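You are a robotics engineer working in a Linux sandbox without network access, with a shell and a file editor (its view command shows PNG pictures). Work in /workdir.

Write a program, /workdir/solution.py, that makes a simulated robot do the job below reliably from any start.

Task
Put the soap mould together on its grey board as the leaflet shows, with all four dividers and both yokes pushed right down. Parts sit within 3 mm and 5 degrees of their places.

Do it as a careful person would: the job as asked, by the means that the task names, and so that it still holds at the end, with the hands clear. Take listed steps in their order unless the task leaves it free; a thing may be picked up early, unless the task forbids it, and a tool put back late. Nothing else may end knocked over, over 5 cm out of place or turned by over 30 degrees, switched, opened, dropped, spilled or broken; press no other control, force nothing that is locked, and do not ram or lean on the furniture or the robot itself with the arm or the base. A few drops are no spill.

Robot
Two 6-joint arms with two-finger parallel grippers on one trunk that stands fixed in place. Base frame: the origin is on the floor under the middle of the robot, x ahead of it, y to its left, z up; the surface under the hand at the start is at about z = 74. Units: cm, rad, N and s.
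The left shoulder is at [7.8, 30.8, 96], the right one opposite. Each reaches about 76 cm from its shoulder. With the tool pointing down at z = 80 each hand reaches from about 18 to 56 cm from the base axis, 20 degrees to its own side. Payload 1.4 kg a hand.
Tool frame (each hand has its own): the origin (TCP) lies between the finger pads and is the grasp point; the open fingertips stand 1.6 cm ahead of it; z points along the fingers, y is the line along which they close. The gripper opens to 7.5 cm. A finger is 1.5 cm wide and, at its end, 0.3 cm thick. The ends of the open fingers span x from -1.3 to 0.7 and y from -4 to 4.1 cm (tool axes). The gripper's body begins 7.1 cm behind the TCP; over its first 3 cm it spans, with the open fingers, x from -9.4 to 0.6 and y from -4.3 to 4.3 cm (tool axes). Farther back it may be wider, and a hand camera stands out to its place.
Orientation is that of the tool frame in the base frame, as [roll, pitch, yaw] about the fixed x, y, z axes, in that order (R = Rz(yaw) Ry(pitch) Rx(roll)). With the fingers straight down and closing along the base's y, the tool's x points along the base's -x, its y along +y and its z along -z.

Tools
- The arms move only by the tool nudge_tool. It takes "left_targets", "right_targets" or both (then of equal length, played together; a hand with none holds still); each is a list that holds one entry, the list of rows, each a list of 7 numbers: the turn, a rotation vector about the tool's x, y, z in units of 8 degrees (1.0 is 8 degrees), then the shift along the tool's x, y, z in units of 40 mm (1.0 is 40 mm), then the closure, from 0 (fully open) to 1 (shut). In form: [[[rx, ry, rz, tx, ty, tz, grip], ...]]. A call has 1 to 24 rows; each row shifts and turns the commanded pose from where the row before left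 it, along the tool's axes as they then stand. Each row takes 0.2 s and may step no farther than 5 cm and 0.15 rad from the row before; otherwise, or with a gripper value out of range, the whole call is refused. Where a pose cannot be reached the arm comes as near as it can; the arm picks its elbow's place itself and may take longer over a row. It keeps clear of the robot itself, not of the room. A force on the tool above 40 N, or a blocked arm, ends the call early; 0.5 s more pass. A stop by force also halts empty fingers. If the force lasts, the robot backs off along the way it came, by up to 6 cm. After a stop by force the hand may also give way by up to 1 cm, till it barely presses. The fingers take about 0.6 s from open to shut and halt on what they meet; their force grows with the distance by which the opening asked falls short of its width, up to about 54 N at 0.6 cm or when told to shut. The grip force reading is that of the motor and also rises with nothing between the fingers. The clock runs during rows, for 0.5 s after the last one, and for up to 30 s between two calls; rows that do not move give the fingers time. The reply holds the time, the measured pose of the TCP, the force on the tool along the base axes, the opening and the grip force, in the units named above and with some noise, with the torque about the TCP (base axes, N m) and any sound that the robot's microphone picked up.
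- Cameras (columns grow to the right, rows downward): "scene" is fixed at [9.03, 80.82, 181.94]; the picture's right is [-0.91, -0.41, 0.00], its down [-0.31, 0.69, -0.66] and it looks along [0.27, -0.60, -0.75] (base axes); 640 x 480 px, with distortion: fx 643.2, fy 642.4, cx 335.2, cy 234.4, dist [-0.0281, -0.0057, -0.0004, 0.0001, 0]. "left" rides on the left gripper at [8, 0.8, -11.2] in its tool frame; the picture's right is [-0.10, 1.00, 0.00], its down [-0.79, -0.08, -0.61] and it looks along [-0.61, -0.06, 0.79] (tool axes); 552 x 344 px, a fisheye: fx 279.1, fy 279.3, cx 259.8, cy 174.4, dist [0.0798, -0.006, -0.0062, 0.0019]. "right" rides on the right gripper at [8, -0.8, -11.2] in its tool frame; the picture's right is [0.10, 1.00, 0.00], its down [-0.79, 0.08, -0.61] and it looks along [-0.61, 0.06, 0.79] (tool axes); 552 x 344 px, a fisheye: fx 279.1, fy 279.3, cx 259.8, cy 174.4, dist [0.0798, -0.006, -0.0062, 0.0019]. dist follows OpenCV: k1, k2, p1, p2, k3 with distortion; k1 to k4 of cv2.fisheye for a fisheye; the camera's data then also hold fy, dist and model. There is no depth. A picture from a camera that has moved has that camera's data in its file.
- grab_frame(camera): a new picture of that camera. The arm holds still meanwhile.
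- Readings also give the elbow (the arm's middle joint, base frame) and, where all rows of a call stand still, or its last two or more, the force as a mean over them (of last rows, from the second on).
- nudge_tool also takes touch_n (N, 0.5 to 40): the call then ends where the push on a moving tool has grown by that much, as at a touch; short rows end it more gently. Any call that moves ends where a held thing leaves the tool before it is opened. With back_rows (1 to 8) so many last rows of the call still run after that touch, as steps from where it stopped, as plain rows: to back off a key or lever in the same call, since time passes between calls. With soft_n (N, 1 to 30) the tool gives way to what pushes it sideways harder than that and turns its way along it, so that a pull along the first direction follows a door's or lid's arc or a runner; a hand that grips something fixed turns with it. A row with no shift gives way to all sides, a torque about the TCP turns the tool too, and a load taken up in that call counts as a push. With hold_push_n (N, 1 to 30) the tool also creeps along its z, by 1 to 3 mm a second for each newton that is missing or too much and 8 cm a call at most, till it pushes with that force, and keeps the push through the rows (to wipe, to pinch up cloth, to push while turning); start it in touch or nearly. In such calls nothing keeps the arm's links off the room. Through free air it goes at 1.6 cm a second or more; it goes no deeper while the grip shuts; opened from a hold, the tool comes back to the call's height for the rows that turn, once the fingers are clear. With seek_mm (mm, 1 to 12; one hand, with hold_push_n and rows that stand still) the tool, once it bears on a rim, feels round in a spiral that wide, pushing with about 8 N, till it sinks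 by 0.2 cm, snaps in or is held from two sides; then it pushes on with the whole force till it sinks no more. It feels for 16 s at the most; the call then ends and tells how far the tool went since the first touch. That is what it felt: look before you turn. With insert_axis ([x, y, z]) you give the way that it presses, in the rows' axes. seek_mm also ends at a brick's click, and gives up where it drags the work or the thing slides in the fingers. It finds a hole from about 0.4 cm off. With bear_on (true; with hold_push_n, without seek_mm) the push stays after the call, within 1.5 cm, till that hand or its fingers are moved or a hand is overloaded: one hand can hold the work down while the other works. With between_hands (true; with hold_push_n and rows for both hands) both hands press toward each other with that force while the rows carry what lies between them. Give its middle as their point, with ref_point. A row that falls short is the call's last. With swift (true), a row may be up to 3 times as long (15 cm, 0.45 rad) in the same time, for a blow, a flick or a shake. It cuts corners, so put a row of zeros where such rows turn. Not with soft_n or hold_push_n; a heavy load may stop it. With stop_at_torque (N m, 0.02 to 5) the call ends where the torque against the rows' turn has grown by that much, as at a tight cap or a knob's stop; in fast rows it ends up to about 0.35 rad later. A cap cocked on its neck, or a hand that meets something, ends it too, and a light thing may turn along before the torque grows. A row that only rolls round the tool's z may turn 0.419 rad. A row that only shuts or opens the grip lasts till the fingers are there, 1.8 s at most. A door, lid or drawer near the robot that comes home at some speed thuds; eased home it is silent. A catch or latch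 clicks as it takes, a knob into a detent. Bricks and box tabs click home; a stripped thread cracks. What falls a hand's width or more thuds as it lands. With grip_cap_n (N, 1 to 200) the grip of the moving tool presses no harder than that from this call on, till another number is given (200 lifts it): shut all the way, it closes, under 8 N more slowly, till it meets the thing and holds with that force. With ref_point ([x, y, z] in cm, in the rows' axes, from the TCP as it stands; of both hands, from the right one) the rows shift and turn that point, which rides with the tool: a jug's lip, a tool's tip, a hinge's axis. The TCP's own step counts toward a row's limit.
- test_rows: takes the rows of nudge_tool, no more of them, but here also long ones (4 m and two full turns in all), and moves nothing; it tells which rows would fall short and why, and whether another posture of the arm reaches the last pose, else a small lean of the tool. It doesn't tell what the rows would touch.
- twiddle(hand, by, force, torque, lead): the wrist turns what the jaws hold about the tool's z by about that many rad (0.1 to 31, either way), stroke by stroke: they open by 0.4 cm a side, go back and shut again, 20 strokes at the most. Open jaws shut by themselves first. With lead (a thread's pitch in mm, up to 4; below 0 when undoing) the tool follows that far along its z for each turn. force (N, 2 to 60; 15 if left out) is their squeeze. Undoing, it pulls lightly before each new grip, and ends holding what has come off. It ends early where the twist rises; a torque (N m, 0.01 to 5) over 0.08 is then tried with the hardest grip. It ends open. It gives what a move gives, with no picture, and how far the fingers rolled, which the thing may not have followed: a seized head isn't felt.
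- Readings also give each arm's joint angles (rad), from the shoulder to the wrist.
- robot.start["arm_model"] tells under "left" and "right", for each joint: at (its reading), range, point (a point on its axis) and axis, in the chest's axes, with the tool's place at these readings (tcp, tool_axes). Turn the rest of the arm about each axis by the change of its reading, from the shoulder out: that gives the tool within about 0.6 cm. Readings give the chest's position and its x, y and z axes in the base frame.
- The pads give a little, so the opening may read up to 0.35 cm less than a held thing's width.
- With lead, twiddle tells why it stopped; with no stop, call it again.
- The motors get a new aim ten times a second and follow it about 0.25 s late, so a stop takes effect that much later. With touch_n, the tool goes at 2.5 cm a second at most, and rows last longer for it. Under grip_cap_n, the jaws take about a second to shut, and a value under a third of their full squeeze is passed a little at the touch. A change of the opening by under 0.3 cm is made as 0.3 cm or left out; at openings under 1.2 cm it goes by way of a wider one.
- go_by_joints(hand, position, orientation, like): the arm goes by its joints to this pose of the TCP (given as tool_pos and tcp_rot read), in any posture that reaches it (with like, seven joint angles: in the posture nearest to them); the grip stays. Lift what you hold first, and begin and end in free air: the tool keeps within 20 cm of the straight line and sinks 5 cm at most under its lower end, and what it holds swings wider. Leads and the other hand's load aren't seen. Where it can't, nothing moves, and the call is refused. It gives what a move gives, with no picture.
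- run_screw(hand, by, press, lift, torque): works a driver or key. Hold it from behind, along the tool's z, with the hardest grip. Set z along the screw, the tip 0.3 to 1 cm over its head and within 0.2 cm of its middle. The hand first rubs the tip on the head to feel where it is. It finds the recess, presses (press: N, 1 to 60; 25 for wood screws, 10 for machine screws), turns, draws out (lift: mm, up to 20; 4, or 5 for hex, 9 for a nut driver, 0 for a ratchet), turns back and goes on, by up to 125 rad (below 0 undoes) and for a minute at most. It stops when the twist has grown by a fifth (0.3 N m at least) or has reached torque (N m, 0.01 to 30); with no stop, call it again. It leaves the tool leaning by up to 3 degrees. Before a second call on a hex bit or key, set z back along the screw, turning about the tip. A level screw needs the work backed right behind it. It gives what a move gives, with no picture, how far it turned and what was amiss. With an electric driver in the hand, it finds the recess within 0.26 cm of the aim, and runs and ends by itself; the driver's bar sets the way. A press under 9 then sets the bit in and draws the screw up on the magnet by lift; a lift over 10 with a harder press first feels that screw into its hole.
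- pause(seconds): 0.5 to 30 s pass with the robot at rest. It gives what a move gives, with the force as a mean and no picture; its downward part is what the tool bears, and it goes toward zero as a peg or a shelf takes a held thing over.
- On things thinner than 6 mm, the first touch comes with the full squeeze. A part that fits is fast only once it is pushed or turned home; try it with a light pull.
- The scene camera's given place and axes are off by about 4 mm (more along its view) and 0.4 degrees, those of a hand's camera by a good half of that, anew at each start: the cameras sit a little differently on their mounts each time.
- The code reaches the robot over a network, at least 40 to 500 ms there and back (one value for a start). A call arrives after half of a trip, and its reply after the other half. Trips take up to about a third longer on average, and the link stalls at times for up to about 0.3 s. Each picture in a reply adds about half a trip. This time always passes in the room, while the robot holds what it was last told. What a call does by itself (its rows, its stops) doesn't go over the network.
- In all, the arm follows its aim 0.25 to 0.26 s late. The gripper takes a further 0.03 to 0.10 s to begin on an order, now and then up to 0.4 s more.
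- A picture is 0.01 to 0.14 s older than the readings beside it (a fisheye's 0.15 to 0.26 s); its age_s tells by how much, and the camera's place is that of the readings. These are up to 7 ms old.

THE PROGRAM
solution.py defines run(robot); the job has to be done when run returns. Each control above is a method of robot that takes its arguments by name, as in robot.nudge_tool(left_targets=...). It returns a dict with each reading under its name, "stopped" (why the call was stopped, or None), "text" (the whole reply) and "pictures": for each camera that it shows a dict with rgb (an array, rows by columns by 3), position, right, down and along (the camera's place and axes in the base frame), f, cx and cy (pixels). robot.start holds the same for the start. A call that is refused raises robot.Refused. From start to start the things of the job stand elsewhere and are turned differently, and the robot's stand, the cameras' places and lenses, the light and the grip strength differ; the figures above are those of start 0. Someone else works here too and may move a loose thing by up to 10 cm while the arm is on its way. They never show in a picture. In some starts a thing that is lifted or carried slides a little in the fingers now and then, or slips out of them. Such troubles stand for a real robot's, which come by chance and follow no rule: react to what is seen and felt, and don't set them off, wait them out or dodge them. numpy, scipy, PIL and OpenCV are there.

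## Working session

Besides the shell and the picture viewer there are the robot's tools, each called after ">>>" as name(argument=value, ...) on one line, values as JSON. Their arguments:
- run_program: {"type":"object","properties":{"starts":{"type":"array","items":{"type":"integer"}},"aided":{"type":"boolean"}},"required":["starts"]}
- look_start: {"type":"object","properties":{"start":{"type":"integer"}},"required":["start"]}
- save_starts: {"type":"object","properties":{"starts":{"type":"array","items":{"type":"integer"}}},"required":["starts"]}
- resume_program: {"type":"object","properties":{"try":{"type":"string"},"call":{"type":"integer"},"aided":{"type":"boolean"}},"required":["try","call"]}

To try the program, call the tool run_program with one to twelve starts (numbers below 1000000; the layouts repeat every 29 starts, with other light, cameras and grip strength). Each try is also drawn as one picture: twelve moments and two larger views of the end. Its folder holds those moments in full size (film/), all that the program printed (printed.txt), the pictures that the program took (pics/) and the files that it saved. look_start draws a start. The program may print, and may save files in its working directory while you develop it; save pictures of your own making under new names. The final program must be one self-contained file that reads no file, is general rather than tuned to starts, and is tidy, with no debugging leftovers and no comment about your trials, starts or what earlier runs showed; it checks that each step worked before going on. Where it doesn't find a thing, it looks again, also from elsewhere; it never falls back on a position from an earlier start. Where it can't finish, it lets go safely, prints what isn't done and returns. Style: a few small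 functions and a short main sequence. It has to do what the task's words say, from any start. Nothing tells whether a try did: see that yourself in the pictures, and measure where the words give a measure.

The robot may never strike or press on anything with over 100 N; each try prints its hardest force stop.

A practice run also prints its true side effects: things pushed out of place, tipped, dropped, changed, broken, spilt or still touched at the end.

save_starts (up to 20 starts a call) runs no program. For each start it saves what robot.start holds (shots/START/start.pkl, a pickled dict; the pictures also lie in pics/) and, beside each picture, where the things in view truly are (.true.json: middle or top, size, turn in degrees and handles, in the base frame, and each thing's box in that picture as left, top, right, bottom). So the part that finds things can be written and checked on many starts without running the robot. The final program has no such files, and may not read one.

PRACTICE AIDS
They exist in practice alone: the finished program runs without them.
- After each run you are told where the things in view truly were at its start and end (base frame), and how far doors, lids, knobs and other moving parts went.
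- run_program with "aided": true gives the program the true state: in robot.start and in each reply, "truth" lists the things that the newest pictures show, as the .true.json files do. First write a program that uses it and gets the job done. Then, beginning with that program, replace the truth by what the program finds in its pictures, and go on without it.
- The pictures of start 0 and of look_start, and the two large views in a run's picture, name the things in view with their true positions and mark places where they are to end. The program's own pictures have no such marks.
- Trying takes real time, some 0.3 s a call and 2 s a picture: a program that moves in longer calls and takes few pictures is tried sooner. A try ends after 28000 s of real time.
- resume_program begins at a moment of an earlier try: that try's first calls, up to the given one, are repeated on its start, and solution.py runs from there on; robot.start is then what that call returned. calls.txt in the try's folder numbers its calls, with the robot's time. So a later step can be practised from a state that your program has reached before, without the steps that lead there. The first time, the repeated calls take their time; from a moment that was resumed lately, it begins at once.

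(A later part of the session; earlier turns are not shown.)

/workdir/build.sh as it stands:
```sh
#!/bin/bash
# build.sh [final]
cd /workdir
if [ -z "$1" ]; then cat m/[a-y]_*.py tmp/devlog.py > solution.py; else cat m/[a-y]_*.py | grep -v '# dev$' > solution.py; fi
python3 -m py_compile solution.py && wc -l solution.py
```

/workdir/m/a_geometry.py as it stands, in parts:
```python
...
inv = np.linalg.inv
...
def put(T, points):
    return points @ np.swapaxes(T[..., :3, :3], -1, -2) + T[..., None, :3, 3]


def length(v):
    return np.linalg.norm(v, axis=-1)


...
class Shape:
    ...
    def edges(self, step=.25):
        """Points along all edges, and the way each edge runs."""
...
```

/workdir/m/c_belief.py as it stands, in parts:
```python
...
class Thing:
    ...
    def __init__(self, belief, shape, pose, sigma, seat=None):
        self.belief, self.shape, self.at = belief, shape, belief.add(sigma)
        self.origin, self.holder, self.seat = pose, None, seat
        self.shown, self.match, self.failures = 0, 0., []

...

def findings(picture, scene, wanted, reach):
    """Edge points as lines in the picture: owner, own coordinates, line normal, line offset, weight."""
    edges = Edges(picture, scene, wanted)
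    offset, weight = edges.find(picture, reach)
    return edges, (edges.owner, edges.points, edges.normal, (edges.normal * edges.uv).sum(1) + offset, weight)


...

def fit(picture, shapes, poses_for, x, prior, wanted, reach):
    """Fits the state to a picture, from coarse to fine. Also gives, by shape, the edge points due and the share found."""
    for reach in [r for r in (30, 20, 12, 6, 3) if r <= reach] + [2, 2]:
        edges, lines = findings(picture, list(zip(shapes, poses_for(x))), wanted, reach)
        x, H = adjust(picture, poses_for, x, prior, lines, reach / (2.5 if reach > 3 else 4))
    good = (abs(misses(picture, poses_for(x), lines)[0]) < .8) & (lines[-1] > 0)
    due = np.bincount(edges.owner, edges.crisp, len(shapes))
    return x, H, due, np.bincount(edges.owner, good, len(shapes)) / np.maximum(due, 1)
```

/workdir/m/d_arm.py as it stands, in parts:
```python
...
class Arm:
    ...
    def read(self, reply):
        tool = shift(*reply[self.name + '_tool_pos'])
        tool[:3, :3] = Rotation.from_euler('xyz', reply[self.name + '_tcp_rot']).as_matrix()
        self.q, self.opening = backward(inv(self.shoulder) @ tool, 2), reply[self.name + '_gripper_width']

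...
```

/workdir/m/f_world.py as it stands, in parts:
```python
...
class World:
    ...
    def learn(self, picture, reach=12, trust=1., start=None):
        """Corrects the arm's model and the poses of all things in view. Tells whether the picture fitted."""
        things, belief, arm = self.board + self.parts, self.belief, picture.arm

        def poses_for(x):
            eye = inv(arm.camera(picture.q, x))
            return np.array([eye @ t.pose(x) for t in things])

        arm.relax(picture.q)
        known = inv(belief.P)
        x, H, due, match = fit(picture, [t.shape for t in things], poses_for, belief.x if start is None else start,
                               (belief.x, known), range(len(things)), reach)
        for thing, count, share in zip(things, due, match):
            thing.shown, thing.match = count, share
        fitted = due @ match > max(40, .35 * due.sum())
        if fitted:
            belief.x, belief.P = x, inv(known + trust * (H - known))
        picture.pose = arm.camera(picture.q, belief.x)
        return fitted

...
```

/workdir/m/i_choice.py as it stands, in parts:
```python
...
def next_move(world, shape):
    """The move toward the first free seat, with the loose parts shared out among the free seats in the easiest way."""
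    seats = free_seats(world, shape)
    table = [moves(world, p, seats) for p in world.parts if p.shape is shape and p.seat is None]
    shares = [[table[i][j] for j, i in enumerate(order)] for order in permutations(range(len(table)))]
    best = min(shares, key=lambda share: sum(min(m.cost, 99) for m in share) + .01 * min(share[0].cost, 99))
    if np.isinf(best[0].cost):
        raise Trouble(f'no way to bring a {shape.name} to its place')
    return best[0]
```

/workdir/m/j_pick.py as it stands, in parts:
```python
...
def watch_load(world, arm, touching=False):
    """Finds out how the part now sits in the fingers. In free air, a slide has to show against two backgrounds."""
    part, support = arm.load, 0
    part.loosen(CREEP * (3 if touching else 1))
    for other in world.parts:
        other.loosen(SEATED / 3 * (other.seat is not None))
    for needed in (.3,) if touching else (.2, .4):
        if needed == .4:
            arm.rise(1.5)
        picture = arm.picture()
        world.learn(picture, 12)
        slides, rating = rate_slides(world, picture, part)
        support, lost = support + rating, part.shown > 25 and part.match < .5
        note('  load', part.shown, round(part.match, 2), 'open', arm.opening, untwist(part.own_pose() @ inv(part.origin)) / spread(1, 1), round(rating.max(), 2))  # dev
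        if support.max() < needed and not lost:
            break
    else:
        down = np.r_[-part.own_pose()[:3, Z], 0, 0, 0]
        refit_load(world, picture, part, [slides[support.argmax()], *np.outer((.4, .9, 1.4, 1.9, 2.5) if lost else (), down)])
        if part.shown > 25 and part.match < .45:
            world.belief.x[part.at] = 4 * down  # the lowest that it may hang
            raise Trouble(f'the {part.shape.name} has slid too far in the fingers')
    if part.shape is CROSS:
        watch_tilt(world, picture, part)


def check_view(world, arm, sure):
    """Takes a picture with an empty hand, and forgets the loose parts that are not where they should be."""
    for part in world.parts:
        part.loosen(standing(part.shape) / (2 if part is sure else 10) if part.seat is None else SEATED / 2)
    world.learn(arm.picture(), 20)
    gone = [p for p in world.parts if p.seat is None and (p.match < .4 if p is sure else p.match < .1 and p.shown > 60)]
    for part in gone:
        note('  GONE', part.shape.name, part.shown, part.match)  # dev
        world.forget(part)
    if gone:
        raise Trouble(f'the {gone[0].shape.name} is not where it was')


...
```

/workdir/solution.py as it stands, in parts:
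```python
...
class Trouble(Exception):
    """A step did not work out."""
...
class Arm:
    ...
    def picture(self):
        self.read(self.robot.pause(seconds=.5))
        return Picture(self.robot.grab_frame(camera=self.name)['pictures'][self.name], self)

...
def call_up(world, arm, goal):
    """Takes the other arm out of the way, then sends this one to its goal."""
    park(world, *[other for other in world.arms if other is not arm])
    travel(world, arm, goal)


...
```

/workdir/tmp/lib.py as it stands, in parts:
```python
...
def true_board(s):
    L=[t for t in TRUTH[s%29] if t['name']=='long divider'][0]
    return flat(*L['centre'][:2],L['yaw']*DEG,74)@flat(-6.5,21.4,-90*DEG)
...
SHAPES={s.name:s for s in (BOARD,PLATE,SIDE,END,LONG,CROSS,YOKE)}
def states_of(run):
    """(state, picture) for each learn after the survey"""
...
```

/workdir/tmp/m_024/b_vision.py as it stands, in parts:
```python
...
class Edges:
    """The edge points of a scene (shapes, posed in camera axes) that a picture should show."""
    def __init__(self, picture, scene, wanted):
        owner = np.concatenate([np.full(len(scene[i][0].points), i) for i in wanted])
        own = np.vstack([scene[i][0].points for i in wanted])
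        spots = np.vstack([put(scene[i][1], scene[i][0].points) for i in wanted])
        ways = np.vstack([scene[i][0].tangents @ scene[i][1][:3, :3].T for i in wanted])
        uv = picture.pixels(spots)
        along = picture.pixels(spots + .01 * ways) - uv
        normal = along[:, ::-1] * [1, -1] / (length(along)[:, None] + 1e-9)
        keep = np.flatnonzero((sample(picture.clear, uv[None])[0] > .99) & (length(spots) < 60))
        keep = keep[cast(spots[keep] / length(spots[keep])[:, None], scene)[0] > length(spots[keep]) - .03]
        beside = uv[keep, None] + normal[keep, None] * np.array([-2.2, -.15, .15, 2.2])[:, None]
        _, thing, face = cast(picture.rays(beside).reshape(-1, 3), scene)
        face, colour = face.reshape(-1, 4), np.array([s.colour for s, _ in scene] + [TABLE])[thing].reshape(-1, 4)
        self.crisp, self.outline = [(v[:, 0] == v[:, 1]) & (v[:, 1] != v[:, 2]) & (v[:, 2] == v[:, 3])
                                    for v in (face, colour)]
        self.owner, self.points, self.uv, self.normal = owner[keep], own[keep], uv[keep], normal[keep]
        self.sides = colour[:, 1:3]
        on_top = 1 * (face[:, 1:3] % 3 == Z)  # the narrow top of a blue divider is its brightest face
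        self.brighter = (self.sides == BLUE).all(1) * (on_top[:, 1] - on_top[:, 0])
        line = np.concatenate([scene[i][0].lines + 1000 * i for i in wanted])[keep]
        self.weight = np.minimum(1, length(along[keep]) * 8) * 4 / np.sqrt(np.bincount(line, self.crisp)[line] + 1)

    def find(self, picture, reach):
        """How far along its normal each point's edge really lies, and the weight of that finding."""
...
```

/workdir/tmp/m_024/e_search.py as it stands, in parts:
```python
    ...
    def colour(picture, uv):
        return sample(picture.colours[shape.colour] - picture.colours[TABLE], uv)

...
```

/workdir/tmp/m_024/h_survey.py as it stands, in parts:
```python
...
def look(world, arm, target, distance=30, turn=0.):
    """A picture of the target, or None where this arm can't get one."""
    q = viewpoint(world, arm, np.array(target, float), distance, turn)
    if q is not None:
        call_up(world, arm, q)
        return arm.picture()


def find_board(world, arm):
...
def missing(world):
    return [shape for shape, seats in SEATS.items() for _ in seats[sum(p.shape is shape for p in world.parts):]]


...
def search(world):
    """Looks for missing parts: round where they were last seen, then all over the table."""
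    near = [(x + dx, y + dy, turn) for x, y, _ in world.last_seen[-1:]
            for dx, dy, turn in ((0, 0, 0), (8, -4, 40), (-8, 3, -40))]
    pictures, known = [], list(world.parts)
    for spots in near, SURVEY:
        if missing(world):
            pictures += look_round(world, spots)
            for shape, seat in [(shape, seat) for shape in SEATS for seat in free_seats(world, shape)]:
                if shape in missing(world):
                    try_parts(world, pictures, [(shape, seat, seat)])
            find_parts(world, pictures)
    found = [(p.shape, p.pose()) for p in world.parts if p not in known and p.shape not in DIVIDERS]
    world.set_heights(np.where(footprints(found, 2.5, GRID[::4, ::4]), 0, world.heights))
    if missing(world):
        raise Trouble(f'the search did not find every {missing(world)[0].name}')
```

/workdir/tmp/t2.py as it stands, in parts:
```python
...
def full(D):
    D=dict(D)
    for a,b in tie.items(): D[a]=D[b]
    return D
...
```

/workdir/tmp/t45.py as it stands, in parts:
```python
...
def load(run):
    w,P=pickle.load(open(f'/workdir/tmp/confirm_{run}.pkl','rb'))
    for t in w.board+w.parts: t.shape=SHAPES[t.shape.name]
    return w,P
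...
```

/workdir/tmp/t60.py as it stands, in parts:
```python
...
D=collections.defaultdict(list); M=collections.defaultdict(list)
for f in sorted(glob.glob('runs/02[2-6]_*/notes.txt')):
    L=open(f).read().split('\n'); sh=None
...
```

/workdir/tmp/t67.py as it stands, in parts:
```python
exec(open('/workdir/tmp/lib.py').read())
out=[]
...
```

```bash
cd /workdir; cat > tmp/t68.py <<'E'
exec(open('/workdir/tmp/lib.py').read())
import re
rows=[]
for d in sorted(glob.glob('runs/02[347]_start*'))[int(sys.argv[1])::2]:
    run=d[5:]; B=inv(true_board(int(run.split('start')[1]))); kinds={}; name=None
    for l in open(d+'/notes.txt'):
        m=re.match(r'\[(\d+)\] +(seen|load|MOVE) (\w+)',l)
        if m and m[2]=='MOVE': name=m[3]
        elif m: kinds[int(m[1])]=(m[2],name,l)
    last={s['call']:(s,p) for s,p in states_of(run)}; n=0
    for c,(kind,name,l) in kinds.items():
        if c not in last: continue
        n+=1
        if kind=='load' and n%3: continue
        s,p=last[c]; T=s['things']
        if kind=='load': i=[k for k,t in enumerate(T) if t[4]][0]
        else: i=[k for k,t in enumerate(T) if t[0].startswith(name) and t[2]==float(l.split()[2])][0]
        pic=p(); e=Edges(pic,s['scene'],[i]); off,w=e.find(pic,2); good=(abs(off)<.8)&(w>0); sh=SHAPES[T[i][0]]
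        idx=[np.flatnonzero((sh.points==q).all(1))[0] for q in e.points]; ax=sh.tangents[idx].argmax(1) if idx else np.zeros(0)
        mid=put(T[i][1],np.array([[0,0,sh.height/2]]))[0]
        u=[put(B,np.array([u['centre']]))[0] for u in s['truth'] or [] if name in u['name']]
        err=(min(u,key=lambda v:length(v-mid))-mid)@T[i][1][:3,:3] if u else np.full(3,np.nan)
        rows.append((run,c,kind,name,*[(int(e.crisp[ax==a].sum()),int(good[ax==a].sum())) for a in range(3)],err))
pickle.dump(rows,open(f'tmp/cw{sys.argv[1]}.pkl','wb'))
E
(timeout 575 python3 tmp/t68.py 0 & timeout 575 python3 tmp/t68.py 1; wait) 2>&1 | tail; ls -la tmp/cw*
```

```text
-rw-r--r-- 1 agent agent 69574 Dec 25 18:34 tmp/cw0.pkl
-rw-r--r-- 1 agent agent 62706 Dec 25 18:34 tmp/cw1.pkl
```

```bash
cd /workdir; cat > tmp/t69.py <<'E'
import pickle,numpy as np
np.set_printoptions(precision=2,suppress=True,linewidth=170)
R=pickle.load(open('tmp/cw0.pkl','rb'))+pickle.load(open('tmp/cw1.pkl','rb'))
for kind in 'seen','load':
  for name in 'side','end','long','cross','yoke':
    r=[x for x in R if x[2]==kind and x[3]==name]; a=np.array([x[4:7] for x in r]); err=np.array([x[7] for x in r])
    due=a[:,1:,0].sum(1); sh=a[:,1:,1].sum(1)/np.maximum(due,1); al=a[:,:,1].sum(1)/np.maximum(a[:,:,0].sum(1),1); bad=abs(err[:,0])>.45
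    print(kind,name,len(r),'due',np.percentile(due,[0,5,50]),'cross share',np.percentile(sh[~bad],[0,1,5,50]),'all',np.percentile(al[~bad],[0,1,5,50]))
    for i in np.flatnonzero(bad|((sh<.35)&(kind=='seen')))[:9]: print('     ',r[i][:2],r[i][4:7],err[i],round(al[i],2))
E
python3 tmp/t69.py
```

```text
seen side 105 due [26.  29.2 56. ] cross share [0.63 0.63 0.71 0.89] all [0.8  0.82 0.87 0.96]
      ('027_start154', 105) ((130, 122), (33, 2), (65, 39)) [-0.74 -0.19 -0.  ] 0.71
      ('027_start170', 105) ((125, 114), (32, 6), (64, 40)) [-0.81 -0.2   0.02] 0.72
seen end 102 due [23.   32.05 54.  ] cross share [0.64 0.68 0.77 0.91] all [0.73 0.73 0.79 0.95]
seen long 39 due [25.  27.9 37. ] cross share [0.92 0.92 0.93 1.  ] all [0.8  0.8  0.82 0.88]
seen cross 116 due [17.   20.75 28.  ] cross share [0.76 0.8  0.84 0.96] all [0.74 0.78 0.83 0.97]
seen yoke 82 due [ 6.   6.  26.5] cross share [0.56 0.59 0.66 1.  ] all [0.67 0.68 0.77 0.98]
      ('027_start151', 382) ((148, 79), (12, 0), (6, 4)) [8.43 0.09 0.01] 0.5
      ('027_start151', 385) ((148, 78), (12, 0), (4, 1)) [8.34 0.07 0.01] 0.48
      ('027_start151', 439) ((148, 78), (18, 0), (23, 11)) [8.03 0.02 0.14] 0.47
      ('027_start151', 484) ((139, 81), (12, 0), (21, 7)) [7.71 0.06 0.15] 0.51
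      ('027_start151', 487) ((142, 81), (12, 0), (21, 12)) [7.69 0.02 0.17] 0.53
      ('027_start151', 539) ((134, 81), (12, 0), (23, 10)) [7.75 0.02 0.17] 0.54
load side 176 due [23.  29.  38.5] cross share [0.38 0.51 0.65 0.89] all [0.2  0.33 0.59 0.86]
load end 156 due [ 2.  14.5 34. ] cross share [0.   0.1  0.42 0.9 ] all [0.   0.16 0.49 0.89]
load long 68 due [22.  23.7 33. ] cross share [0.18 0.22 0.33 0.95] all [0.43 0.45 0.55 0.77]
load cross 342 due [ 0.  0. 17.] cross share [0. 0. 0. 1.] all [0.   0.   0.   0.87]
load yoke 203 due [17. 23. 34.] cross share [0.39 0.51 0.7  0.93] all [0.22 0.51 0.66 0.85]
      ('027_start151', 393) ((43, 34), (12, 0), (23, 5)) [ 8.26  0.01 -0.07] 0.5
      ('027_start151', 406) ((42, 19), (12, 0), (24, 11)) [ 8.21 -0.01 -0.04] 0.38
      ('027_start151', 444) ((30, 22), (12, 0), (24, 2)) [ 8.04 -0.06  0.06] 0.36
      ('027_start151', 454) ((36, 24), (12, 0), (23, 7)) [ 7.63 -0.05 -0.07] 0.44
      ('027_start151', 492) ((31, 30), (12, 0), (23, 5)) [ 7.65  0.06 -0.02] 0.53
      ('027_start151', 505) ((30, 23), (12, 0), (22, 6)) [7.72 0.02 0.14] 0.45
      ('027_start151', 544) ((22, 22), (12, 0), (24, 4)) [7.67 0.05 0.  ] 0.45
```

```bash
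cd /workdir; cat > tmp/t69.py <<'E'
import pickle,numpy as np
np.set_printoptions(precision=2,suppress=True,linewidth=170)
R=pickle.load(open('tmp/cw0.pkl','rb'))+pickle.load(open('tmp/cw1.pkl','rb'))
for kind in 'seen','load':
  for name in 'side','end','long','cross','yoke':
    r=[x for x in R if x[2]==kind and x[3]==name]; a=np.array([x[4:7] for x in r]); err=np.array([x[7] for x in r])
    due=a[:,1,0]; sh=(a[:,1,1]+2)/(due+2); bad=abs(err[:,0])>.45
    print(kind,name,len(r),'due',np.percentile(due,[0,5,50]),'y share',np.percentile(sh[~bad],[0,1,2,5,10,50]), 'bad',sh[bad])
E
python3 tmp/t69.py
```

```text
seen side 105 due [ 6.   7.2 19. ] y share [0.5  0.53 0.53 0.7  0.76 0.94] bad [0.11 0.24]
seen end 102 due [10.   13.05 20.  ] y share [0.61 0.64 0.67 0.71 0.76 1.  ] bad []
seen long 39 due [14. 16. 16.] y share [0.83 0.88 0.92 0.99 1.   1.  ] bad []
seen cross 116 due [4. 4. 6.] y share [0.62 0.67 0.71 0.75 0.75 1.  ] bad []
seen yoke 82 due [ 6.  6. 12.] y share [0.36 0.44 0.48 0.55 0.67 1.  ] bad [0.14 0.14 0.1  0.14 0.14 0.14]
load side 176 due [ 6.    9.75 18.  ] y share [0.15 0.17 0.33 0.57 0.67 0.87] bad []
load end 156 due [ 0.  2. 10.] y share [0.14 0.16 0.18 0.53 0.75 1.  ] bad []
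load long 68 due [2. 2. 4.] y share [0.5  0.61 0.67 0.83 1.   1.  ] bad []
load cross 342 due [0. 0. 0.] y share [0.5  0.5  0.96 1.   1.   1.  ] bad []
load yoke 203 due [ 6.  6. 12.] y share [0.12 0.25 0.35 0.57 0.71 1.  ] bad [0.14 0.14 0.14 0.14 0.14 0.14 0.14]
```

```bash
cd /workdir; python3 - <<'E'
def sub(f,a,b):
    s=open(f).read(); assert s.count(a)==1,(f,a,s.count(a)); open(f,'w').write(s.replace(a,b))
sub('m/b_vision.py',"""        self.sides = colour[:, 1:3]
""","""        self.sides = colour[:, 1:3]
        self.across = np.concatenate([scene[i][0].tangents[:, Y] > 0 for i in wanted])[keep]
""")
sub('m/c_belief.py','''    """Fits the state to a picture, from coarse to fine. Also gives, by shape, the edge points due and the share found."""
''','''    """Fits the state to a picture, from coarse to fine. Also gives, for each shape, the edge points due, the share
    of them that was found, and that share among the short edges across it, which fix it along its length."""
''')
sub('m/c_belief.py','''    due = np.bincount(edges.owner, edges.crisp, len(shapes))
    return x, H, due, np.bincount(edges.owner, good, len(shapes)) / np.maximum(due, 1)
''','''    due, found, due_across, found_across = [np.bincount(edges.owner, points & kind, len(shapes))
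                                            for kind in (True, edges.across) for points in (edges.crisp, good)]
    return x, H, due, found / np.maximum(due, 1), (found_across + 2) / (due_across + 2)
''')
sub('m/c_belief.py',"self.shown, self.match, self.failures = 0, 0., []","self.shown, self.match, self.end_match, self.failures = 0, 0., 0., []")
sub('m/f_world.py','''        x, H, due, match = fit(picture, [t.shape for t in things], poses_for, belief.x if start is None else start,
                               (belief.x, known), range(len(things)), reach)
        for thing, count, share in zip(things, due, match):
            thing.shown, thing.match = count, share
''','''        x, H, due, match, end_match = fit(picture, [t.shape for t in things], poses_for,
                                          belief.x if start is None else start, (belief.x, known), reach)
        for thing, *ratings in zip(things, due, match, end_match):
            thing.shown, thing.match, thing.end_match = ratings
''')
sub('m/c_belief.py',"def fit(picture, shapes, poses_for, x, prior, wanted, reach):","def fit(picture, shapes, poses_for, x, prior, reach):")
sub('m/c_belief.py',"findings(picture, list(zip(shapes, poses_for(x))), wanted, reach)","findings(picture, list(zip(shapes, poses_for(x))), reach)")
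sub('m/c_belief.py',"def findings(picture, scene, wanted, reach):","def findings(picture, scene, reach):")
sub('m/c_belief.py',"edges = Edges(picture, scene, wanted)","edges = Edges(picture, scene, range(len(scene)))")
sub('m/j_pick.py',"""    gone = [p for p in world.parts if p.seat is None and (p.match < .4 if p is sure else p.match < .1 and p.shown > 60)]
""","""    gone = [p for p in world.parts if p.seat is None
            and (p.match < .55 or p.end_match < .3 if p is sure else p.match < .1 and p.shown > 60)]
""")
sub('m/j_pick.py',"support, lost = support + rating, part.shown > 25 and part.match < .5","support, lost = support + rating, part.shown > 25 and (part.match < .5 or part.end_match < .3)")
E
grep -n "findings\|fit(" m/*.py; grep -h "GONE" runs/02[2-7]*/notes.txt | awk '{print $(NF)}' | sort -n | tail -5; for r in runs/02[4-7]*; do grep -A12 "BACK\|DROPPED" $r/notes.txt | grep -m3 "GONE" | sed "s|^|$r |"; done
```

```text
m/c_belief.py:67:def findings(picture, scene, reach):
m/c_belief.py:99:def fit(picture, shapes, poses_for, x, prior, reach):
m/c_belief.py:103:        edges, lines = findings(picture, list(zip(shapes, poses_for(x))), reach)
m/f_world.py:60:        x, H, due, match, end_match = fit(picture, [t.shape for t in things], poses_for,
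m/k_insert.py:18:def misfit(part, goal):
m/k_insert.py:43:    along, across, up = misfit(part, goal)
m/k_insert.py:55:            note('    miss', misfit(move.part, goal).ravel()[1:] * 10)  # dev
m/k_insert.py:60:        note('    SEEN', misfit(move.part, goal).ravel()[1:] * 10)  # dev
m/k_insert.py:70:        note('  sink', round(height, 2), misfit(arm.load, goal).ravel()[1:] * 10)  # dev
m/k_insert.py:71:        if misfit(arm.load, goal)[Z].mean() > height + give:
m/k_insert.py:88:    note('  hook', misfit(move.part, place_of(world, move)).ravel()[1:] * 10)  # dev
m/k_insert.py:92:    up = misfit(move.part, move.goal)[Z]
m/k_insert.py:102:        note('  DIP', ledge, misfit(part, place_of(world, move)).ravel()[1:] * 10, along, across)  # dev
m/k_insert.py:105:        arm.rise(max(.3, ledge + .5 + .02 * part.shape.half_length - misfit(part, move.goal)[Z].min()))
m/k_insert.py:121:    return abs(misfit(part, part.seat)).max() < .3
m/k_insert.py:137:            for p, share in zip(unseen, shares): note('  CONFIRM', p.shape.name, round(share, 2), misfit(p, p.seat).ravel()[1:] * 10)  # dev
m/k_insert.py:156:    note('  DOWN', misfit(part, move.goal).ravel()[1:] * 10)  # dev
m/k_insert.py:157:    if misfit(part, move.goal)[Z].min() > 1:
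0.3089430894308943
0.31137724550898205
0.3333333333333333
0.37373737373737376
0.391304347826087
runs/024_start135 [662]   GONE cross divider 87.0 0.0
runs/025_start122 [629]   GONE yoke 71.0 0.0
runs/025_start127 [73]   GONE side 132.0 0.21212121212121213
runs/025_start89 [76]   GONE yoke 220.0 0.00909090909090909
runs/026_start100 [92]   GONE side 216.0 0.06944444444444445
runs/026_start116 [104]   GONE side 195.0 0.046153846153846156
runs/026_start126 [132]   GONE end 97.0 0.030927835051546393
runs/027_start151 [554]   GONE yoke 186.0 0.005376344086021506
runs/027_start169 [163]   GONE end 198.0 0.37373737373737376
```

```bash
cd /workdir; python3 - <<'E'
def sub(f,a,b):
    s=open(f).read(); assert s.count(a)==1,(f,a,s.count(a)); open(f,'w').write(s.replace(a,b))
sub('m/h_survey.py',"""    if q is not None:
        call_up(world, arm, q)
        return arm.picture()
""","""    if q is not None:
        with suppress(Trouble):
            call_up(world, arm, q)
            return arm.picture()
""")
sub('m/h_survey.py',"""    if missing(world):
        raise Trouble(f'the search did not find every {missing(world)[0].name}')
""","")
sub('m/i_choice.py',"""    shares = [[table""","""    if not table:
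        raise Trouble(f'the next {shape.name} is not found')
    shares = [[table""")
sub('m/i_choice.py',"f'no way to bring a {shape.name} to its place'","f'there is no way to bring the next {shape.name} to its place'")
E
./build.sh final; cp solution.py tmp/final_try.py; awk 'length>125' solution.py | wc -l; grep -n "note\|dev\b" solution.py; python3 - <<'E'
import ast,re
src=open('/workdir/solution.py').read(); t=ast.parse(src)
names=[n.name for n in ast.walk(t) if isinstance(n,(ast.FunctionDef,ast.ClassDef))]+[x.id for n in t.body if isinstance(n,ast.Assign) for tg in n.targets for x in ast.walk(tg) if isinstance(x,ast.Name)]+[a.asname or a.name for n in t.body if isinstance(n,(ast.Import,ast.ImportFrom)) for a in n.names]
print([n for n in names if len(re.findall(r'\b'+n+r'\b',src))<2])
print(sorted([(n.end_lineno-n.lineno+1,n.name) for n in ast.walk(t) if isinstance(n,ast.FunctionDef)])[::-1][:10])
E
```

```text
1476 solution.py
2
['BROWN']
[(28, 'route'), (28, 'moves'), (25, 'find'), (24, 'advance'), (23, 'watch_load'), (23, 'pick'), (22, '__init__'), (20, 'spot_parts'), (20, 'carve'), (19, 'learn')]
```

```bash
cd /workdir; ./build.sh; rm -rf tmp/m_028; cp -r m tmp/m_028
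```

```text
1549 solution.py
```

>>> run_program(starts=[177,178,179,182,184,186,188,191,192,196,197,200], aided=true)

```text
start 177: the program ran to its end; ended at 812 s after 442 calls; force stops 0; side effects: none; picture: runs/028_start177/film.png
truly, at the start (base frame, cm): mould side middle [37.7, 14.3, 76.8], turned -2.0 degrees; mould end middle [24.0, -38.6, 76.7], turned -159.0 degrees; yoke middle [44.7, 32.0, 75.5], turned 176.0 degrees; mould side middle [40.5, 18.5, 76.8], turned 180.0 degrees; mould end middle [34.2, -34.9, 76.7], turned -11.0 degrees; yoke middle [27.2, -14.7, 75.5], turned 7.0 degrees; long divider middle [47.0, -28.3, 76.9], turned 0.0 degrees; cross divider middle [47.0, -32.1, 76.9], turned -90.0 degrees; cross divider middle [47.0, -35.9, 76.9], turned -90.0 degrees; cross divider middle [47.0, -39.7, 76.9], turned -90.0 degrees; leaflet middle [62.6, -5.0, 88.7], turned -90.0 degrees
truly, at the end (base frame, cm): mould side middle [47.3, -7.0, 78.2], turned -90.0 degrees; mould end middle [40.5, -16.7, 78.1], turned -90.0 degrees; yoke middle [40.5, 5.2, 80.2], turned 90.0 degrees; mould side middle [33.6, -7.0, 78.2], turned 90.0 degrees; mould end middle [40.6, 2.8, 78.1], turned 90.0 degrees; yoke middle [40.5, -19.2, 80.2], turned -90.0 degrees; long divider middle [40.5, -7.0, 78.5], turned 90.0 degrees; cross divider middle [40.6, -11.4, 78.5], turned -90.0 degrees; cross divider middle [40.6, -2.4, 78.5], turned -90.0 degrees; cross divider middle [40.5, -6.9, 78.5], turned -90.0 degrees; red coupling middle [25.7, 43.9, 74.9], turned 180.0 degrees; yellow coupling middle [30.7, 43.9, 74.9], turned 180.0 degrees; green coupling middle [35.7, 43.9, 74.9], turned 180.0 degrees; blue coupling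 middle [40.3, 43.9, 74.9], turned -180.0 degrees; scent can middle [53.7, 38.0, 83.0], turned -90.0 degrees; colour can middle [53.7, 51.0, 83.0], turned -90.0 degrees
The mould is together.
calls 442 pictures 105 cpu 74 MB 297

start 178: the program ran to its end; ended at 770 s after 440 calls; force stops 0; side effects: none; picture: runs/028_start178/film.png
truly, at the start (base frame, cm): mould side middle [46.2, 12.8, 76.8], turned -2.0 degrees; mould end middle [60.3, -46.2, 76.7], turned -98.0 degrees; yoke middle [42.1, 30.1, 75.5], turned -47.0 degrees; mould side middle [48.2, 18.1, 76.8], turned 176.0 degrees; mould end middle [37.4, -38.0, 76.7], turned 8.0 degrees; yoke middle [35.4, -0.8, 75.5], turned 9.0 degrees; long divider middle [57.0, -28.3, 76.9], turned 0.0 degrees; cross divider middle [57.0, -32.1, 76.9], turned -90.0 degrees; cross divider middle [57.0, -35.9, 76.9], turned -90.0 degrees; cross divider middle [57.0, -39.7, 76.9], turned -90.0 degrees; red coupling middle [35.7, 43.9, 74.9], turned 180.0 degrees; yellow coupling middle [40.7, 43.9, 74.9], turned 180.0 degrees; leaflet middle [72.7, -3.5, 88.7], turned -90.0 degrees; green coupling middle [45.7, 43.9, 74.9], turned 180.0 degrees; blue coupling middle [50.3, 43.9, 74.9], turned -180.0 degrees; scent can middle [63.7, 38.0, 83.0], turned -90.0 degrees
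truly, at the end (base frame, cm): mould side middle [57.3, -7.0, 78.2], turned -90.0 degrees; mould end middle [50.5, -16.7, 78.1], turned -90.0 degrees; yoke middle [50.5, 5.2, 80.2], turned -90.0 degrees; mould side middle [43.6, -7.0, 78.2], turned 90.0 degrees; mould end middle [50.4, 2.8, 78.1], turned 90.0 degrees; yoke middle [50.5, -19.1, 80.2], turned -90.0 degrees; long divider middle [50.5, -6.9, 78.5], turned 90.0 degrees; cross divider middle [50.5, -11.4, 78.5], turned -90.0 degrees; cross divider middle [50.5, -6.9, 78.5], turned -90.0 degrees; cross divider middle [50.5, -2.4, 78.5], turned -90.0 degrees; red coupling middle [35.7, 43.9, 74.9], turned 180.0 degrees; yellow coupling middle [40.7, 43.9, 74.9], turned 180.0 degrees; green coupling middle [45.7, 43.9, 74.9], turned 180.0 degrees; blue coupling middle [50.3, 43.9, 74.9], turned -180.0 degrees; scent can middle [63.7, 38.0, 83.0], turned -90.0 degrees
The mould is together.
calls 440 pictures 103 cpu 70 MB 289

start 179: the program ran to its end; ended at 837 s after 462 calls; force stops 0; side effects: none; picture: runs/028_start179/film.png
truly, at the start (base frame, cm): mould side middle [45.3, 13.2, 76.8], turned 8.0 degrees; mould end middle [43.2, -28.8, 76.7], turned 171.0 degrees; yoke middle [48.2, 25.8, 75.5], turned -86.0 degrees; mould side middle [50.5, 18.5, 76.8], turned 180.0 degrees; mould end middle [35.1, -32.9, 76.7], turned -177.0 degrees; yoke middle [35.3, -14.9, 75.5], turned -152.0 degrees; long divider middle [57.0, -28.3, 76.9], turned 0.0 degrees; cross divider middle [57.0, -32.1, 76.9], turned -90.0 degrees; cross divider middle [57.0, -35.9, 76.9], turned -90.0 degrees; cross divider middle [57.0, -39.7, 76.9], turned -90.0 degrees; leaflet middle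 [72.6, -5.0, 88.7], turned -90.0 degrees
truly, at the end (base frame, cm): mould side middle [57.3, -7.0, 78.2], turned -90.0 degrees; mould end middle [50.5, 2.9, 78.1], turned 90.0 degrees; yoke middle [50.6, 5.2, 80.2], turned -90.0 degrees; mould side middle [43.7, -6.9, 78.2], turned 90.0 degrees; mould end middle [50.5, -16.8, 78.1], turned -90.0 degrees; yoke middle [50.5, -19.1, 80.2], turned -90.0 degrees; long divider middle [50.5, -6.9, 78.5], turned 90.0 degrees; cross divider middle [50.5, -11.4, 78.5], turned -90.0 degrees; cross divider middle [50.5, -7.0, 78.5], turned -90.0 degrees; cross divider middle [50.5, -2.5, 78.5], turned -90.0 degrees; red coupling middle [35.7, 43.9, 74.9], turned 180.0 degrees; yellow coupling middle [40.7, 43.9, 74.9], turned 180.0 degrees; green coupling middle [45.7, 43.9, 74.9], turned 180.0 degrees; blue coupling middle [50.3, 43.9, 74.9], turned -180.0 degrees; scent can middle [63.7, 38.0, 83.0], turned -90.0 degrees
The mould is together.
calls 462 pictures 107 cpu 74 MB 258

start 182: the program ran to its end; ended at 1363 s after 770 calls; force stops 0; side effects: none; picture: runs/028_start182/film.png
truly, at the start (base frame, cm): mould side middle [41.3, 17.6, 76.8], turned 0.0 degrees; mould end middle [30.0, -25.8, 76.7], turned -152.0 degrees; yoke middle [36.9, 30.8, 75.5], turned 101.0 degrees; mould side middle [47.1, 23.7, 76.8], turned -180.0 degrees; mould end middle [42.8, -31.8, 76.7], turned 9.0 degrees; yoke middle [32.3, 1.6, 75.5], turned 174.0 degrees; long divider middle [52.0, -23.3, 76.9], turned 0.0 degrees; cross divider middle [52.0, -27.1, 76.9], turned -90.0 degrees; cross divider middle [52.0, -30.9, 76.9], turned -90.0 degrees; cross divider middle [52.0, -34.7, 76.9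], turned -90.0 degrees; leaflet middle [67.6, 0.0, 88.7], turned -90.0 degrees
truly, at the end (base frame, cm): mould side middle [52.3, -1.9, 78.2], turned -90.0 degrees; mould end middle [45.5, -11.7, 78.1], turned -90.0 degrees; yoke middle [45.6, 10.2, 80.2], turned 90.0 degrees; mould side middle [38.7, -2.0, 78.2], turned 90.0 degrees; mould end middle [45.5, 7.8, 78.1], turned 90.0 degrees; yoke middle [45.4, -14.1, 80.2], turned 90.0 degrees; long divider middle [45.5, -2.0, 78.5], turned 90.0 degrees; cross divider middle [45.5, -6.5, 78.5], turned -90.0 degrees; cross divider middle [45.5, 2.6, 78.5], turned -90.0 degrees; cross divider middle [45.5, -1.9, 78.5], turned -90.0 degrees; red coupling middle [30.7, 48.9, 74.9], turned 180.0 degrees; yellow coupling middle [35.7, 48.9, 74.9], turned 180.0 degrees; green coupling middle [40.7, 48.9, 74.9], turned 180.0 degrees; blue coupling middle [45.3, 48.9, 74.9], turned -180.0 degrees; scent can middle [58.7, 43.0, 83.0], turned -90.0 degrees; colour can middle [58.7, 56.0, 83.0], turned -90.0 degrees
Setback: the cross divider is not where it was.
Setback: the cross divider does not go in.
Setback: the right arm was stopped.
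The mould is together.
calls 770 pictures 174 cpu 115 MB 258

start 184: the program ran to its end; ended at 703 s after 450 calls; force stops 0; side effects: none; picture: runs/028_start184/film.png
truly, at the start (base frame, cm): mould side middle [40.6, 19.9, 76.8], turned 1.0 degrees; mould end middle [32.6, -35.6, 76.7], turned 4.0 degrees; yoke middle [43.6, 31.3, 75.5], turned -94.0 degrees; mould side middle [45.4, 24.3, 76.8], turned -179.0 degrees; mould end middle [56.0, -40.0, 76.7], turned -117.0 degrees; yoke middle [30.9, 4.3, 75.5], turned -163.0 degrees; long divider middle [52.0, -23.3, 76.9], turned 0.0 degrees; cross divider middle [52.0, -27.1, 76.9], turned -90.0 degrees; cross divider middle [52.0, -30.9, 76.9], turned -90.0 degrees; cross divider middle [52.0, -34.7, 76.9], turned -90.0 degrees; leaflet middle [67.6, 0.0, 88.7], turned -90.0 degrees
truly, at the end (base frame, cm): mould side middle [52.3, -2.0, 78.2], turned -90.0 degrees; mould end middle [45.5, 7.8, 78.1], turned 90.0 degrees; yoke middle [45.6, 10.2, 80.2], turned -90.0 degrees; mould side middle [38.7, -2.0, 78.2], turned 90.0 degrees; mould end middle [45.5, -11.7, 78.1], turned -90.0 degrees; yoke middle [45.6, -14.2, 80.2], turned 90.0 degrees; long divider middle [45.5, -2.0, 78.5], turned 90.0 degrees; cross divider middle [45.6, -6.4, 78.5], turned -90.0 degrees; cross divider middle [45.5, -1.9, 78.5], turned -90.0 degrees; cross divider middle [45.5, 2.6, 78.5], turned -90.0 degrees; red coupling middle [30.7, 48.9, 74.9], turned 180.0 degrees; yellow coupling middle [35.7, 48.9, 74.9], turned 180.0 degrees; green coupling middle [40.7, 48.9, 74.9], turned 180.0 degrees; blue coupling middle [45.3, 48.9, 74.9], turned -180.0 degrees; scent can middle [58.7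, 43.0, 83.0], turned -90.0 degrees; colour can middle [58.7, 56.0, 83.0], turned -90.0 degrees
The mould is together.
calls 450 pictures 108 cpu 78 MB 270

start 186: the program ran to its end; ended at 801 s after 465 calls; force stops 0; side effects: none; picture: runs/028_start186/film.png
truly, at the start (base frame, cm): mould side middle [45.5, 16.6, 76.8], turned -2.0 degrees; mould end middle [37.7, -34.9, 76.7], turned 75.0 degrees; yoke middle [45.6, 35.5, 75.5], turned -12.0 degrees; mould side middle [43.3, 21.9, 76.8], turned -174.0 degrees; mould end middle [34.0, -40.8, 76.7], turned -86.0 degrees; yoke middle [30.8, 3.3, 75.5], turned -165.0 degrees; long divider middle [52.0, -23.3, 76.9], turned 0.0 degrees; cross divider middle [52.0, -27.1, 76.9], turned -90.0 degrees; cross divider middle [52.0, -30.9, 76.9], turned -90.0 degrees; cross divider middle [52.0, -34.7, 76.9], turned -90.0 degrees; leaflet middle [67.6, 0.0, 88.7], turned -90.0 degrees; red coupling middle [30.7, 48.9, 74.9], turned 180.0 degrees; yellow coupling middle [35.7, 48.9, 74.9], turned 180.0 degrees; scent can middle [58.7, 43.0, 83.0], turned -90.0 degrees; green coupling middle [40.7, 48.9, 74.9], turned 180.0 degrees
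truly, at the end (base frame, cm): mould side middle [52.3, -2.0, 78.2], turned -90.0 degrees; mould end middle [45.5, 7.8, 78.1], turned 90.0 degrees; yoke middle [45.5, 10.1, 80.2], turned -90.0 degrees; mould side middle [38.6, -2.0, 78.2], turned 90.0 degrees; mould end middle [45.4, -11.8, 78.1], turned -90.0 degrees; yoke middle [45.5, -14.2, 80.2], turned 90.0 degrees; long divider middle [45.5, -2.1, 78.5], turned 90.0 degrees; cross divider middle [45.5, -6.5, 78.5], turned -90.0 degrees; cross divider middle [45.5, -2.0, 78.5], turned -90.0 degrees; cross divider middle [45.5, 2.5, 78.5], turned -90.0 degrees; red coupling middle [30.7, 48.9, 74.9], turned 180.0 degrees; yellow coupling middle [35.7, 48.9, 74.9], turned 180.0 degrees; green coupling middle [40.7, 48.9, 74.9], turned 180.0 degrees; blue coupling middle [45.3, 48.9, 74.9], turned -180.0 degrees; scent can middle [58.7, 43.0, 83.0], turned -90.0 degrees; colour can middle [58.7, 56.0, 83.0], turned -90.0 degrees
The mould is together.
calls 465 pictures 108 cpu 78 MB 284

start 188: the program ran to its end; ended at 807 s after 514 calls; force stops 0; side effects: none; picture: runs/028_start188/film.png
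truly, at the start (base frame, cm): mould side middle [40.8, 28.1, 76.8], turned -6.0 degrees; mould end middle [29.4, -41.1, 76.7], turned -110.0 degrees; yoke middle [42.8, 20.4, 75.5], turned -81.0 degrees; mould side middle [37.1, 11.9, 76.8], turned 179.0 degrees; mould end middle [28.7, -24.7, 76.7], turned 165.0 degrees; yoke middle [26.5, -1.8, 75.5], turned -170.0 degrees; long divider middle [47.0, -28.3, 76.9], turned 0.0 degrees; cross divider middle [47.0, -32.1, 76.9], turned -90.0 degrees; cross divider middle [47.0, -35.9, 76.9], turned -90.0 degrees; cross divider middle [47.0, -39.7, 76.9], turned -90.0 degrees; leaflet middle [62.6, -5.0, 88.7], turned -90.0 degrees; scent can middle [53.7, 38.0, 83.0], turned -90.0 degrees; yellow coupling middle [30.7, 43.9, 74.9], turned -180.0 degrees; green coupling middle [35.7, 43.9, 74.9], turned -180.0 degrees; red coupling middle [25.7, 43.9, 74.9], turned -180.0 degrees; blue coupling middle [40.3, 43.9, 74.9], turned -180.0 degrees
truly, at the end (base frame, cm): mould side middle [47.3, -7.0, 78.2], turned -90.0 degrees; mould end middle [40.4, -16.8, 78.1], turned -90.0 degrees; yoke middle [40.6, 5.2, 80.2], turned -90.0 degrees; mould side middle [33.6, -7.0, 78.2], turned 90.0 degrees; mould end middle [40.4, 2.8, 78.1], turned 90.0 degrees; yoke middle [40.5, -19.2, 80.2], turned 90.0 degrees; long divider middle [40.4, -7.1, 78.5], turned 90.0 degrees; cross divider middle [40.5, -11.5, 78.5], turned -90.0 degrees; cross divider middle [40.4, -7.2, 78.5], turned -90.0 degrees; cross divider middle [40.4, -2.5, 78.5], turned -90.0 degrees; red coupling middle [25.7, 43.9, 74.9], turned -180.0 degrees; yellow coupling middle [30.7, 43.9, 74.9], turned -180.0 degrees; green coupling middle [35.7,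 43.9, 74.9], turned -180.0 degrees; blue coupling middle [40.3, 43.9, 74.9], turned -180.0 degrees; scent can middle [53.7, 38.0, 83.0], turned -90.0 degrees; colour can middle [53.7, 51.0, 83.0], turned -90.0 degrees
The mould is together.
calls 514 pictures 118 cpu 82 MB 303

start 191: the program ran to its end; ended at 732 s after 458 calls; force stops 0; side effects: none; picture: runs/028_start191/film.png
truly, at the start (base frame, cm): mould side middle [41.0, 15.9, 76.8], turned 9.0 degrees; mould end middle [31.5, -26.4, 76.7], turned -29.0 degrees; yoke middle [45.1, 31.6, 75.5], turned -110.0 degrees; mould side middle [41.3, 23.4, 76.8], turned 180.0 degrees; mould end middle [40.8, -34.4, 76.7], turned 158.0 degrees; yoke middle [32.1, 0.0, 75.5], turned -10.0 degrees; long divider middle [52.0, -23.3, 76.9], turned 0.0 degrees; cross divider middle [52.0, -27.1, 76.9], turned -90.0 degrees; cross divider middle [52.0, -30.9, 76.9], turned -90.0 degrees; cross divider middle [52.0, -34.7, 76.9], turned -90.0 degrees; leaflet middle [68.1, 0.7, 88.7], turned -89.0 degrees
truly, at the end (base frame, cm): mould side middle [52.3, -1.9, 78.2], turned -90.0 degrees; mould end middle [45.4, 7.9, 78.1], turned 90.0 degrees; yoke middle [45.5, 10.3, 80.2], turned -90.0 degrees; mould side middle [38.6, -1.9, 78.2], turned 90.0 degrees; mould end middle [45.5, -11.7, 78.1], turned -90.0 degrees; yoke middle [45.5, -14.1, 80.2], turned -90.0 degrees; long divider middle [45.5, -2.0, 78.5], turned 90.0 degrees; cross divider middle [45.5, -6.5, 78.5], turned -90.0 degrees; cross divider middle [45.5, 2.6, 78.5], turned -90.0 degrees; cross divider middle [45.5, -2.0, 78.5], turned -90.0 degrees; red coupling middle [30.7, 48.9, 74.9], turned 180.0 degrees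; yellow coupling middle [35.7, 48.9, 74.9], turned 180.0 degrees; green coupling middle [40.7, 48.9, 74.9], turned 180.0 degrees; blue coupling middle [45.3, 48.9, 74.9], turned -180.0 degrees; scent can middle [58.7, 43.0, 83.0], turned -90.0 degrees; colour can middle [58.7, 56.0, 83.0], turned -90.0 degrees
The mould is together.
calls 458 pictures 109 cpu 82 MB 285

start 192: the program ran to its end; ended at 762 s after 454 calls; force stops 0; side effects: none; picture: runs/028_start192/film.png
truly, at the start (base frame, cm): mould side middle [45.5, 14.0, 76.8], turned 3.0 degrees; mould end middle [33.9, -29.9, 76.7], turned -42.0 degrees; yoke middle [34.1, 29.0, 75.5], turned 42.0 degrees; mould side middle [45.5, 18.5, 76.8], turned 180.0 degrees; mould end middle [56.1, -18.0, 76.7], turned 179.0 degrees; yoke middle [31.1, 0.7, 75.5], turned 163.0 degrees; long divider middle [52.0, -28.3, 76.9], turned 0.0 degrees; cross divider middle [52.0, -32.1, 76.9], turned -90.0 degrees; cross divider middle [52.0, -35.9, 76.9], turned -90.0 degrees; cross divider middle [52.0, -39.7, 76.9], turned -90.0 degrees; leaflet middle [68.1, -0.5, 88.7], turned -90.0 degrees; red coupling middle [30.7, 43.9, 74.9], turned 180.0 degrees; yellow coupling middle [35.7, 43.9, 74.9], turned 180.0 degrees; green coupling middle [40.7, 43.9, 74.9], turned 180.0 degrees; scent can middle [58.7, 38.0, 83.0], turned -90.0 degrees; blue coupling middle [45.3, 43.9, 74.9], turned -180.0 degrees
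truly, at the end (base frame, cm): mould side middle [52.3, -7.0, 78.2], turned -90.0 degrees; mould end middle [45.4, -16.8, 78.1], turned -90.0 degrees; yoke middle [45.5, 5.2, 80.2], turned 90.0 degrees; mould side middle [38.6, -7.0, 78.2], turned 90.0 degrees; mould end middle [45.4, 2.8, 78.1], turned 90.0 degrees; yoke middle [45.5, -19.2, 80.2], turned 90.0 degrees; long divider middle [45.4, -7.0, 78.5], turned 90.0 degrees; cross divider middle [45.4, -11.5, 78.5], turned -90.0 degrees; cross divider middle [45.4, -7.0, 78.5], turned -90.0 degrees; cross divider middle [45.4, -2.4, 78.5], turned -90.0 degrees; red coupling middle [30.7, 43.9, 74.9], turned 180.0 degrees; yellow coupling middle [35.7, 43.9, 74.9], turned 180.0 degrees; green coupling middle [40.7, 43.9, 74.9], turned 180.0 degrees; blue coupling middle [45.3, 43.9, 74.9], turned -180.0 degrees; scent can middle [58.7, 38.0, 83.0], turned -90.0 degrees; colour can middle [58.7, 51.0, 83.0], turned -90.0 degrees
Setback: the side has slid too far in the fingers.
The mould is together.
calls 454 pictures 108 cpu 80 MB 286

start 196: the program ran to its end; ended at 693 s after 445 calls; force stops 0; side effects: none; picture: runs/028_start196/film.png
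truly, at the start (base frame, cm): mould side middle [36.7, 13.3, 76.8], turned -6.0 degrees; mould end middle [42.5, -45.6, 76.7], turned -92.0 degrees; yoke middle [31.1, 28.1, 75.5], turned 71.0 degrees; mould side middle [43.8, 21.3, 76.8], turned -179.0 degrees; mould end middle [30.0, -28.1, 76.7], turned 119.0 degrees; yoke middle [24.9, -6.8, 75.5], turned -20.0 degrees; long divider middle [47.0, -28.3, 76.9], turned 0.0 degrees; cross divider middle [47.0, -32.1, 76.9], turned -90.0 degrees; cross divider middle [47.0, -35.9, 76.9], turned -90.0 degrees; cross divider middle [47.0, -39.7, 76.9], turned -90.0 degrees; leaflet middle [62.6, -5.0, 88.7], turned -90.0 degrees
truly, at the end (base frame, cm): mould side middle [47.3, -7.1, 78.2], turned -90.0 degrees; mould end middle [40.5, -16.8, 78.1], turned -90.0 degrees; yoke middle [40.5, 5.1, 80.2], turned 90.0 degrees; mould side middle [33.6, -7.0, 78.2], turned 90.0 degrees; mould end middle [40.5, 2.8, 78.1], turned 90.0 degrees; yoke middle [40.4, -19.2, 80.2], turned -90.0 degrees; long divider middle [40.6, -7.0, 78.5], turned 90.0 degrees; cross divider middle [40.6, -11.5, 78.5], turned -90.0 degrees; cross divider middle [40.5, -7.0, 78.5], turned -90.0 degrees; cross divider middle [40.6, -2.5, 78.5], turned -90.0 degrees; red coupling middle [25.7, 43.9, 74.9], turned 180.0 degrees; yellow coupling middle [30.7, 43.9, 74.9], turned 180.0 degrees; green coupling middle [35.7, 43.9, 74.9], turned 180.0 degrees; blue coupling middle [40.3, 43.9, 74.9], turned -180.0 degrees; scent can middle [53.7, 38.0, 83.0], turned -90.0 degrees; colour can middle [53.7, 51.0, 83.0], turned -90.0 degrees
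The mould is together.
calls 445 pictures 106 cpu 76 MB 299

start 197: the program ran to its end; ended at 944 s after 630 calls; force stops 0; side effects: none; picture: runs/028_start197/film.png
truly, at the start (base frame, cm): mould side middle [53.6, -22.0, 76.8], turned -38.0 degrees; mould end middle [19.2, -50.6, 76.7], turned 137.0 degrees; yoke middle [67.7, -11.1, 75.5], turned 129.0 degrees; mould side middle [57.4, -18.7, 76.8], turned 136.0 degrees; mould end middle [9.1, -56.4, 76.7], turned -152.0 degrees; yoke middle [26.7, -32.1, 75.5], turned -37.0 degrees; long divider middle [30.9, -56.8, 76.9], turned -45.0 degrees; cross divider middle [28.2, -59.5, 76.9], turned -135.0 degrees; cross divider middle [25.5, -62.2, 76.9], turned -135.0 degrees; cross divider middle [22.8, -64.8, 76.9], turned -135.0 degrees; leaflet middle [58.4, -51.3, 88.7], turned -135.0 degrees
truly, at the end (base frame, cm): mould side middle [36.5, -32.2, 78.2], turned 45.0 degrees; mould end middle [48.3, -30.1, 78.1], turned 45.0 degrees; yoke middle [50.1, -28.4, 80.2], turned 45.0 degrees; mould side middle [46.2, -41.9, 78.2], turned -135.0 degrees; mould end middle [34.5, -44.0, 78.1], turned -135.0 degrees; yoke middle [32.8, -45.7, 80.2], turned -135.0 degrees; long divider middle [41.5, -37.0, 78.5], turned 46.0 degrees; cross divider middle [38.4, -40.2, 78.5], turned -134.0 degrees; cross divider middle [41.5, -37.0, 78.5], turned -135.0 degrees; cross divider middle [44.7, -33.7, 78.5], turned -135.0 degrees; leaflet middle [58.4, -51.3, 88.7], turned -135.0 degrees
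The mould is together.
calls 630 pictures 145 cpu 87 MB 306

start 200: the program ran to its end; ended at 780 s after 468 calls; force stops 0; side effects: none; picture: runs/028_start200/film.png
truly, at the start (base frame, cm): mould side middle [31.0, 11.9, 76.8], turned 6.0 degrees; mould end middle [38.7, -44.3, 76.7], turned 92.0 degrees; yoke middle [33.0, 24.7, 75.5], turned -96.0 degrees; mould side middle [31.5, 17.5, 76.8], turned 1.0 degrees; mould end middle [21.6, -28.5, 76.7], turned -8.0 degrees; yoke middle [20.9, -5.0, 75.5], turned -19.0 degrees; long divider middle [42.0, -28.3, 76.9], turned 0.0 degrees; cross divider middle [42.0, -32.1, 76.9], turned -90.0 degrees; cross divider middle [42.0, -35.9, 76.9], turned -90.0 degrees; cross divider middle [42.0, -39.7, 76.9], turned -90.0 degrees; leaflet middle [55.2, -0.2, 88.7], turned -88.0 degrees
truly, at the end (base frame, cm): mould side middle [28.6, -7.1, 78.2], turned 90.0 degrees; mould end middle [35.5, 2.7, 78.1], turned 90.0 degrees; yoke middle [35.5, 5.1, 80.2], turned -90.0 degrees; mould side middle [42.4, -7.1, 78.2], turned -90.0 degrees; mould end middle [35.5, -16.8, 78.1], turned -90.0 degrees; yoke middle [35.5, -19.3, 80.2], turned -90.0 degrees; long divider middle [35.4, -7.0, 78.5], turned 90.0 degrees; cross divider middle [35.5, -11.5, 78.5], turned -90.0 degrees; cross divider middle [35.4, -7.0, 78.5], turned -90.0 degrees; cross divider middle [35.5, -2.5, 78.5], turned -90.0 degrees; yellow coupling middle [25.7, 43.9, 74.9], turned 180.0 degrees; red coupling middle [20.7, 43.9, 74.9], turned 180.0 degrees; green coupling middle [30.7, 43.9, 74.9], turned 180.0 degrees; blue coupling middle [35.3, 43.9, 74.9], turned -180.0 degrees; scent can middle [48.7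, 38.0, 83.0], turned -90.0 degrees; colour can middle [48.7, 51.0, 83.0], turned -90.0 degrees
The mould is together.
calls 468 pictures 112 cpu 81 MB 293
```

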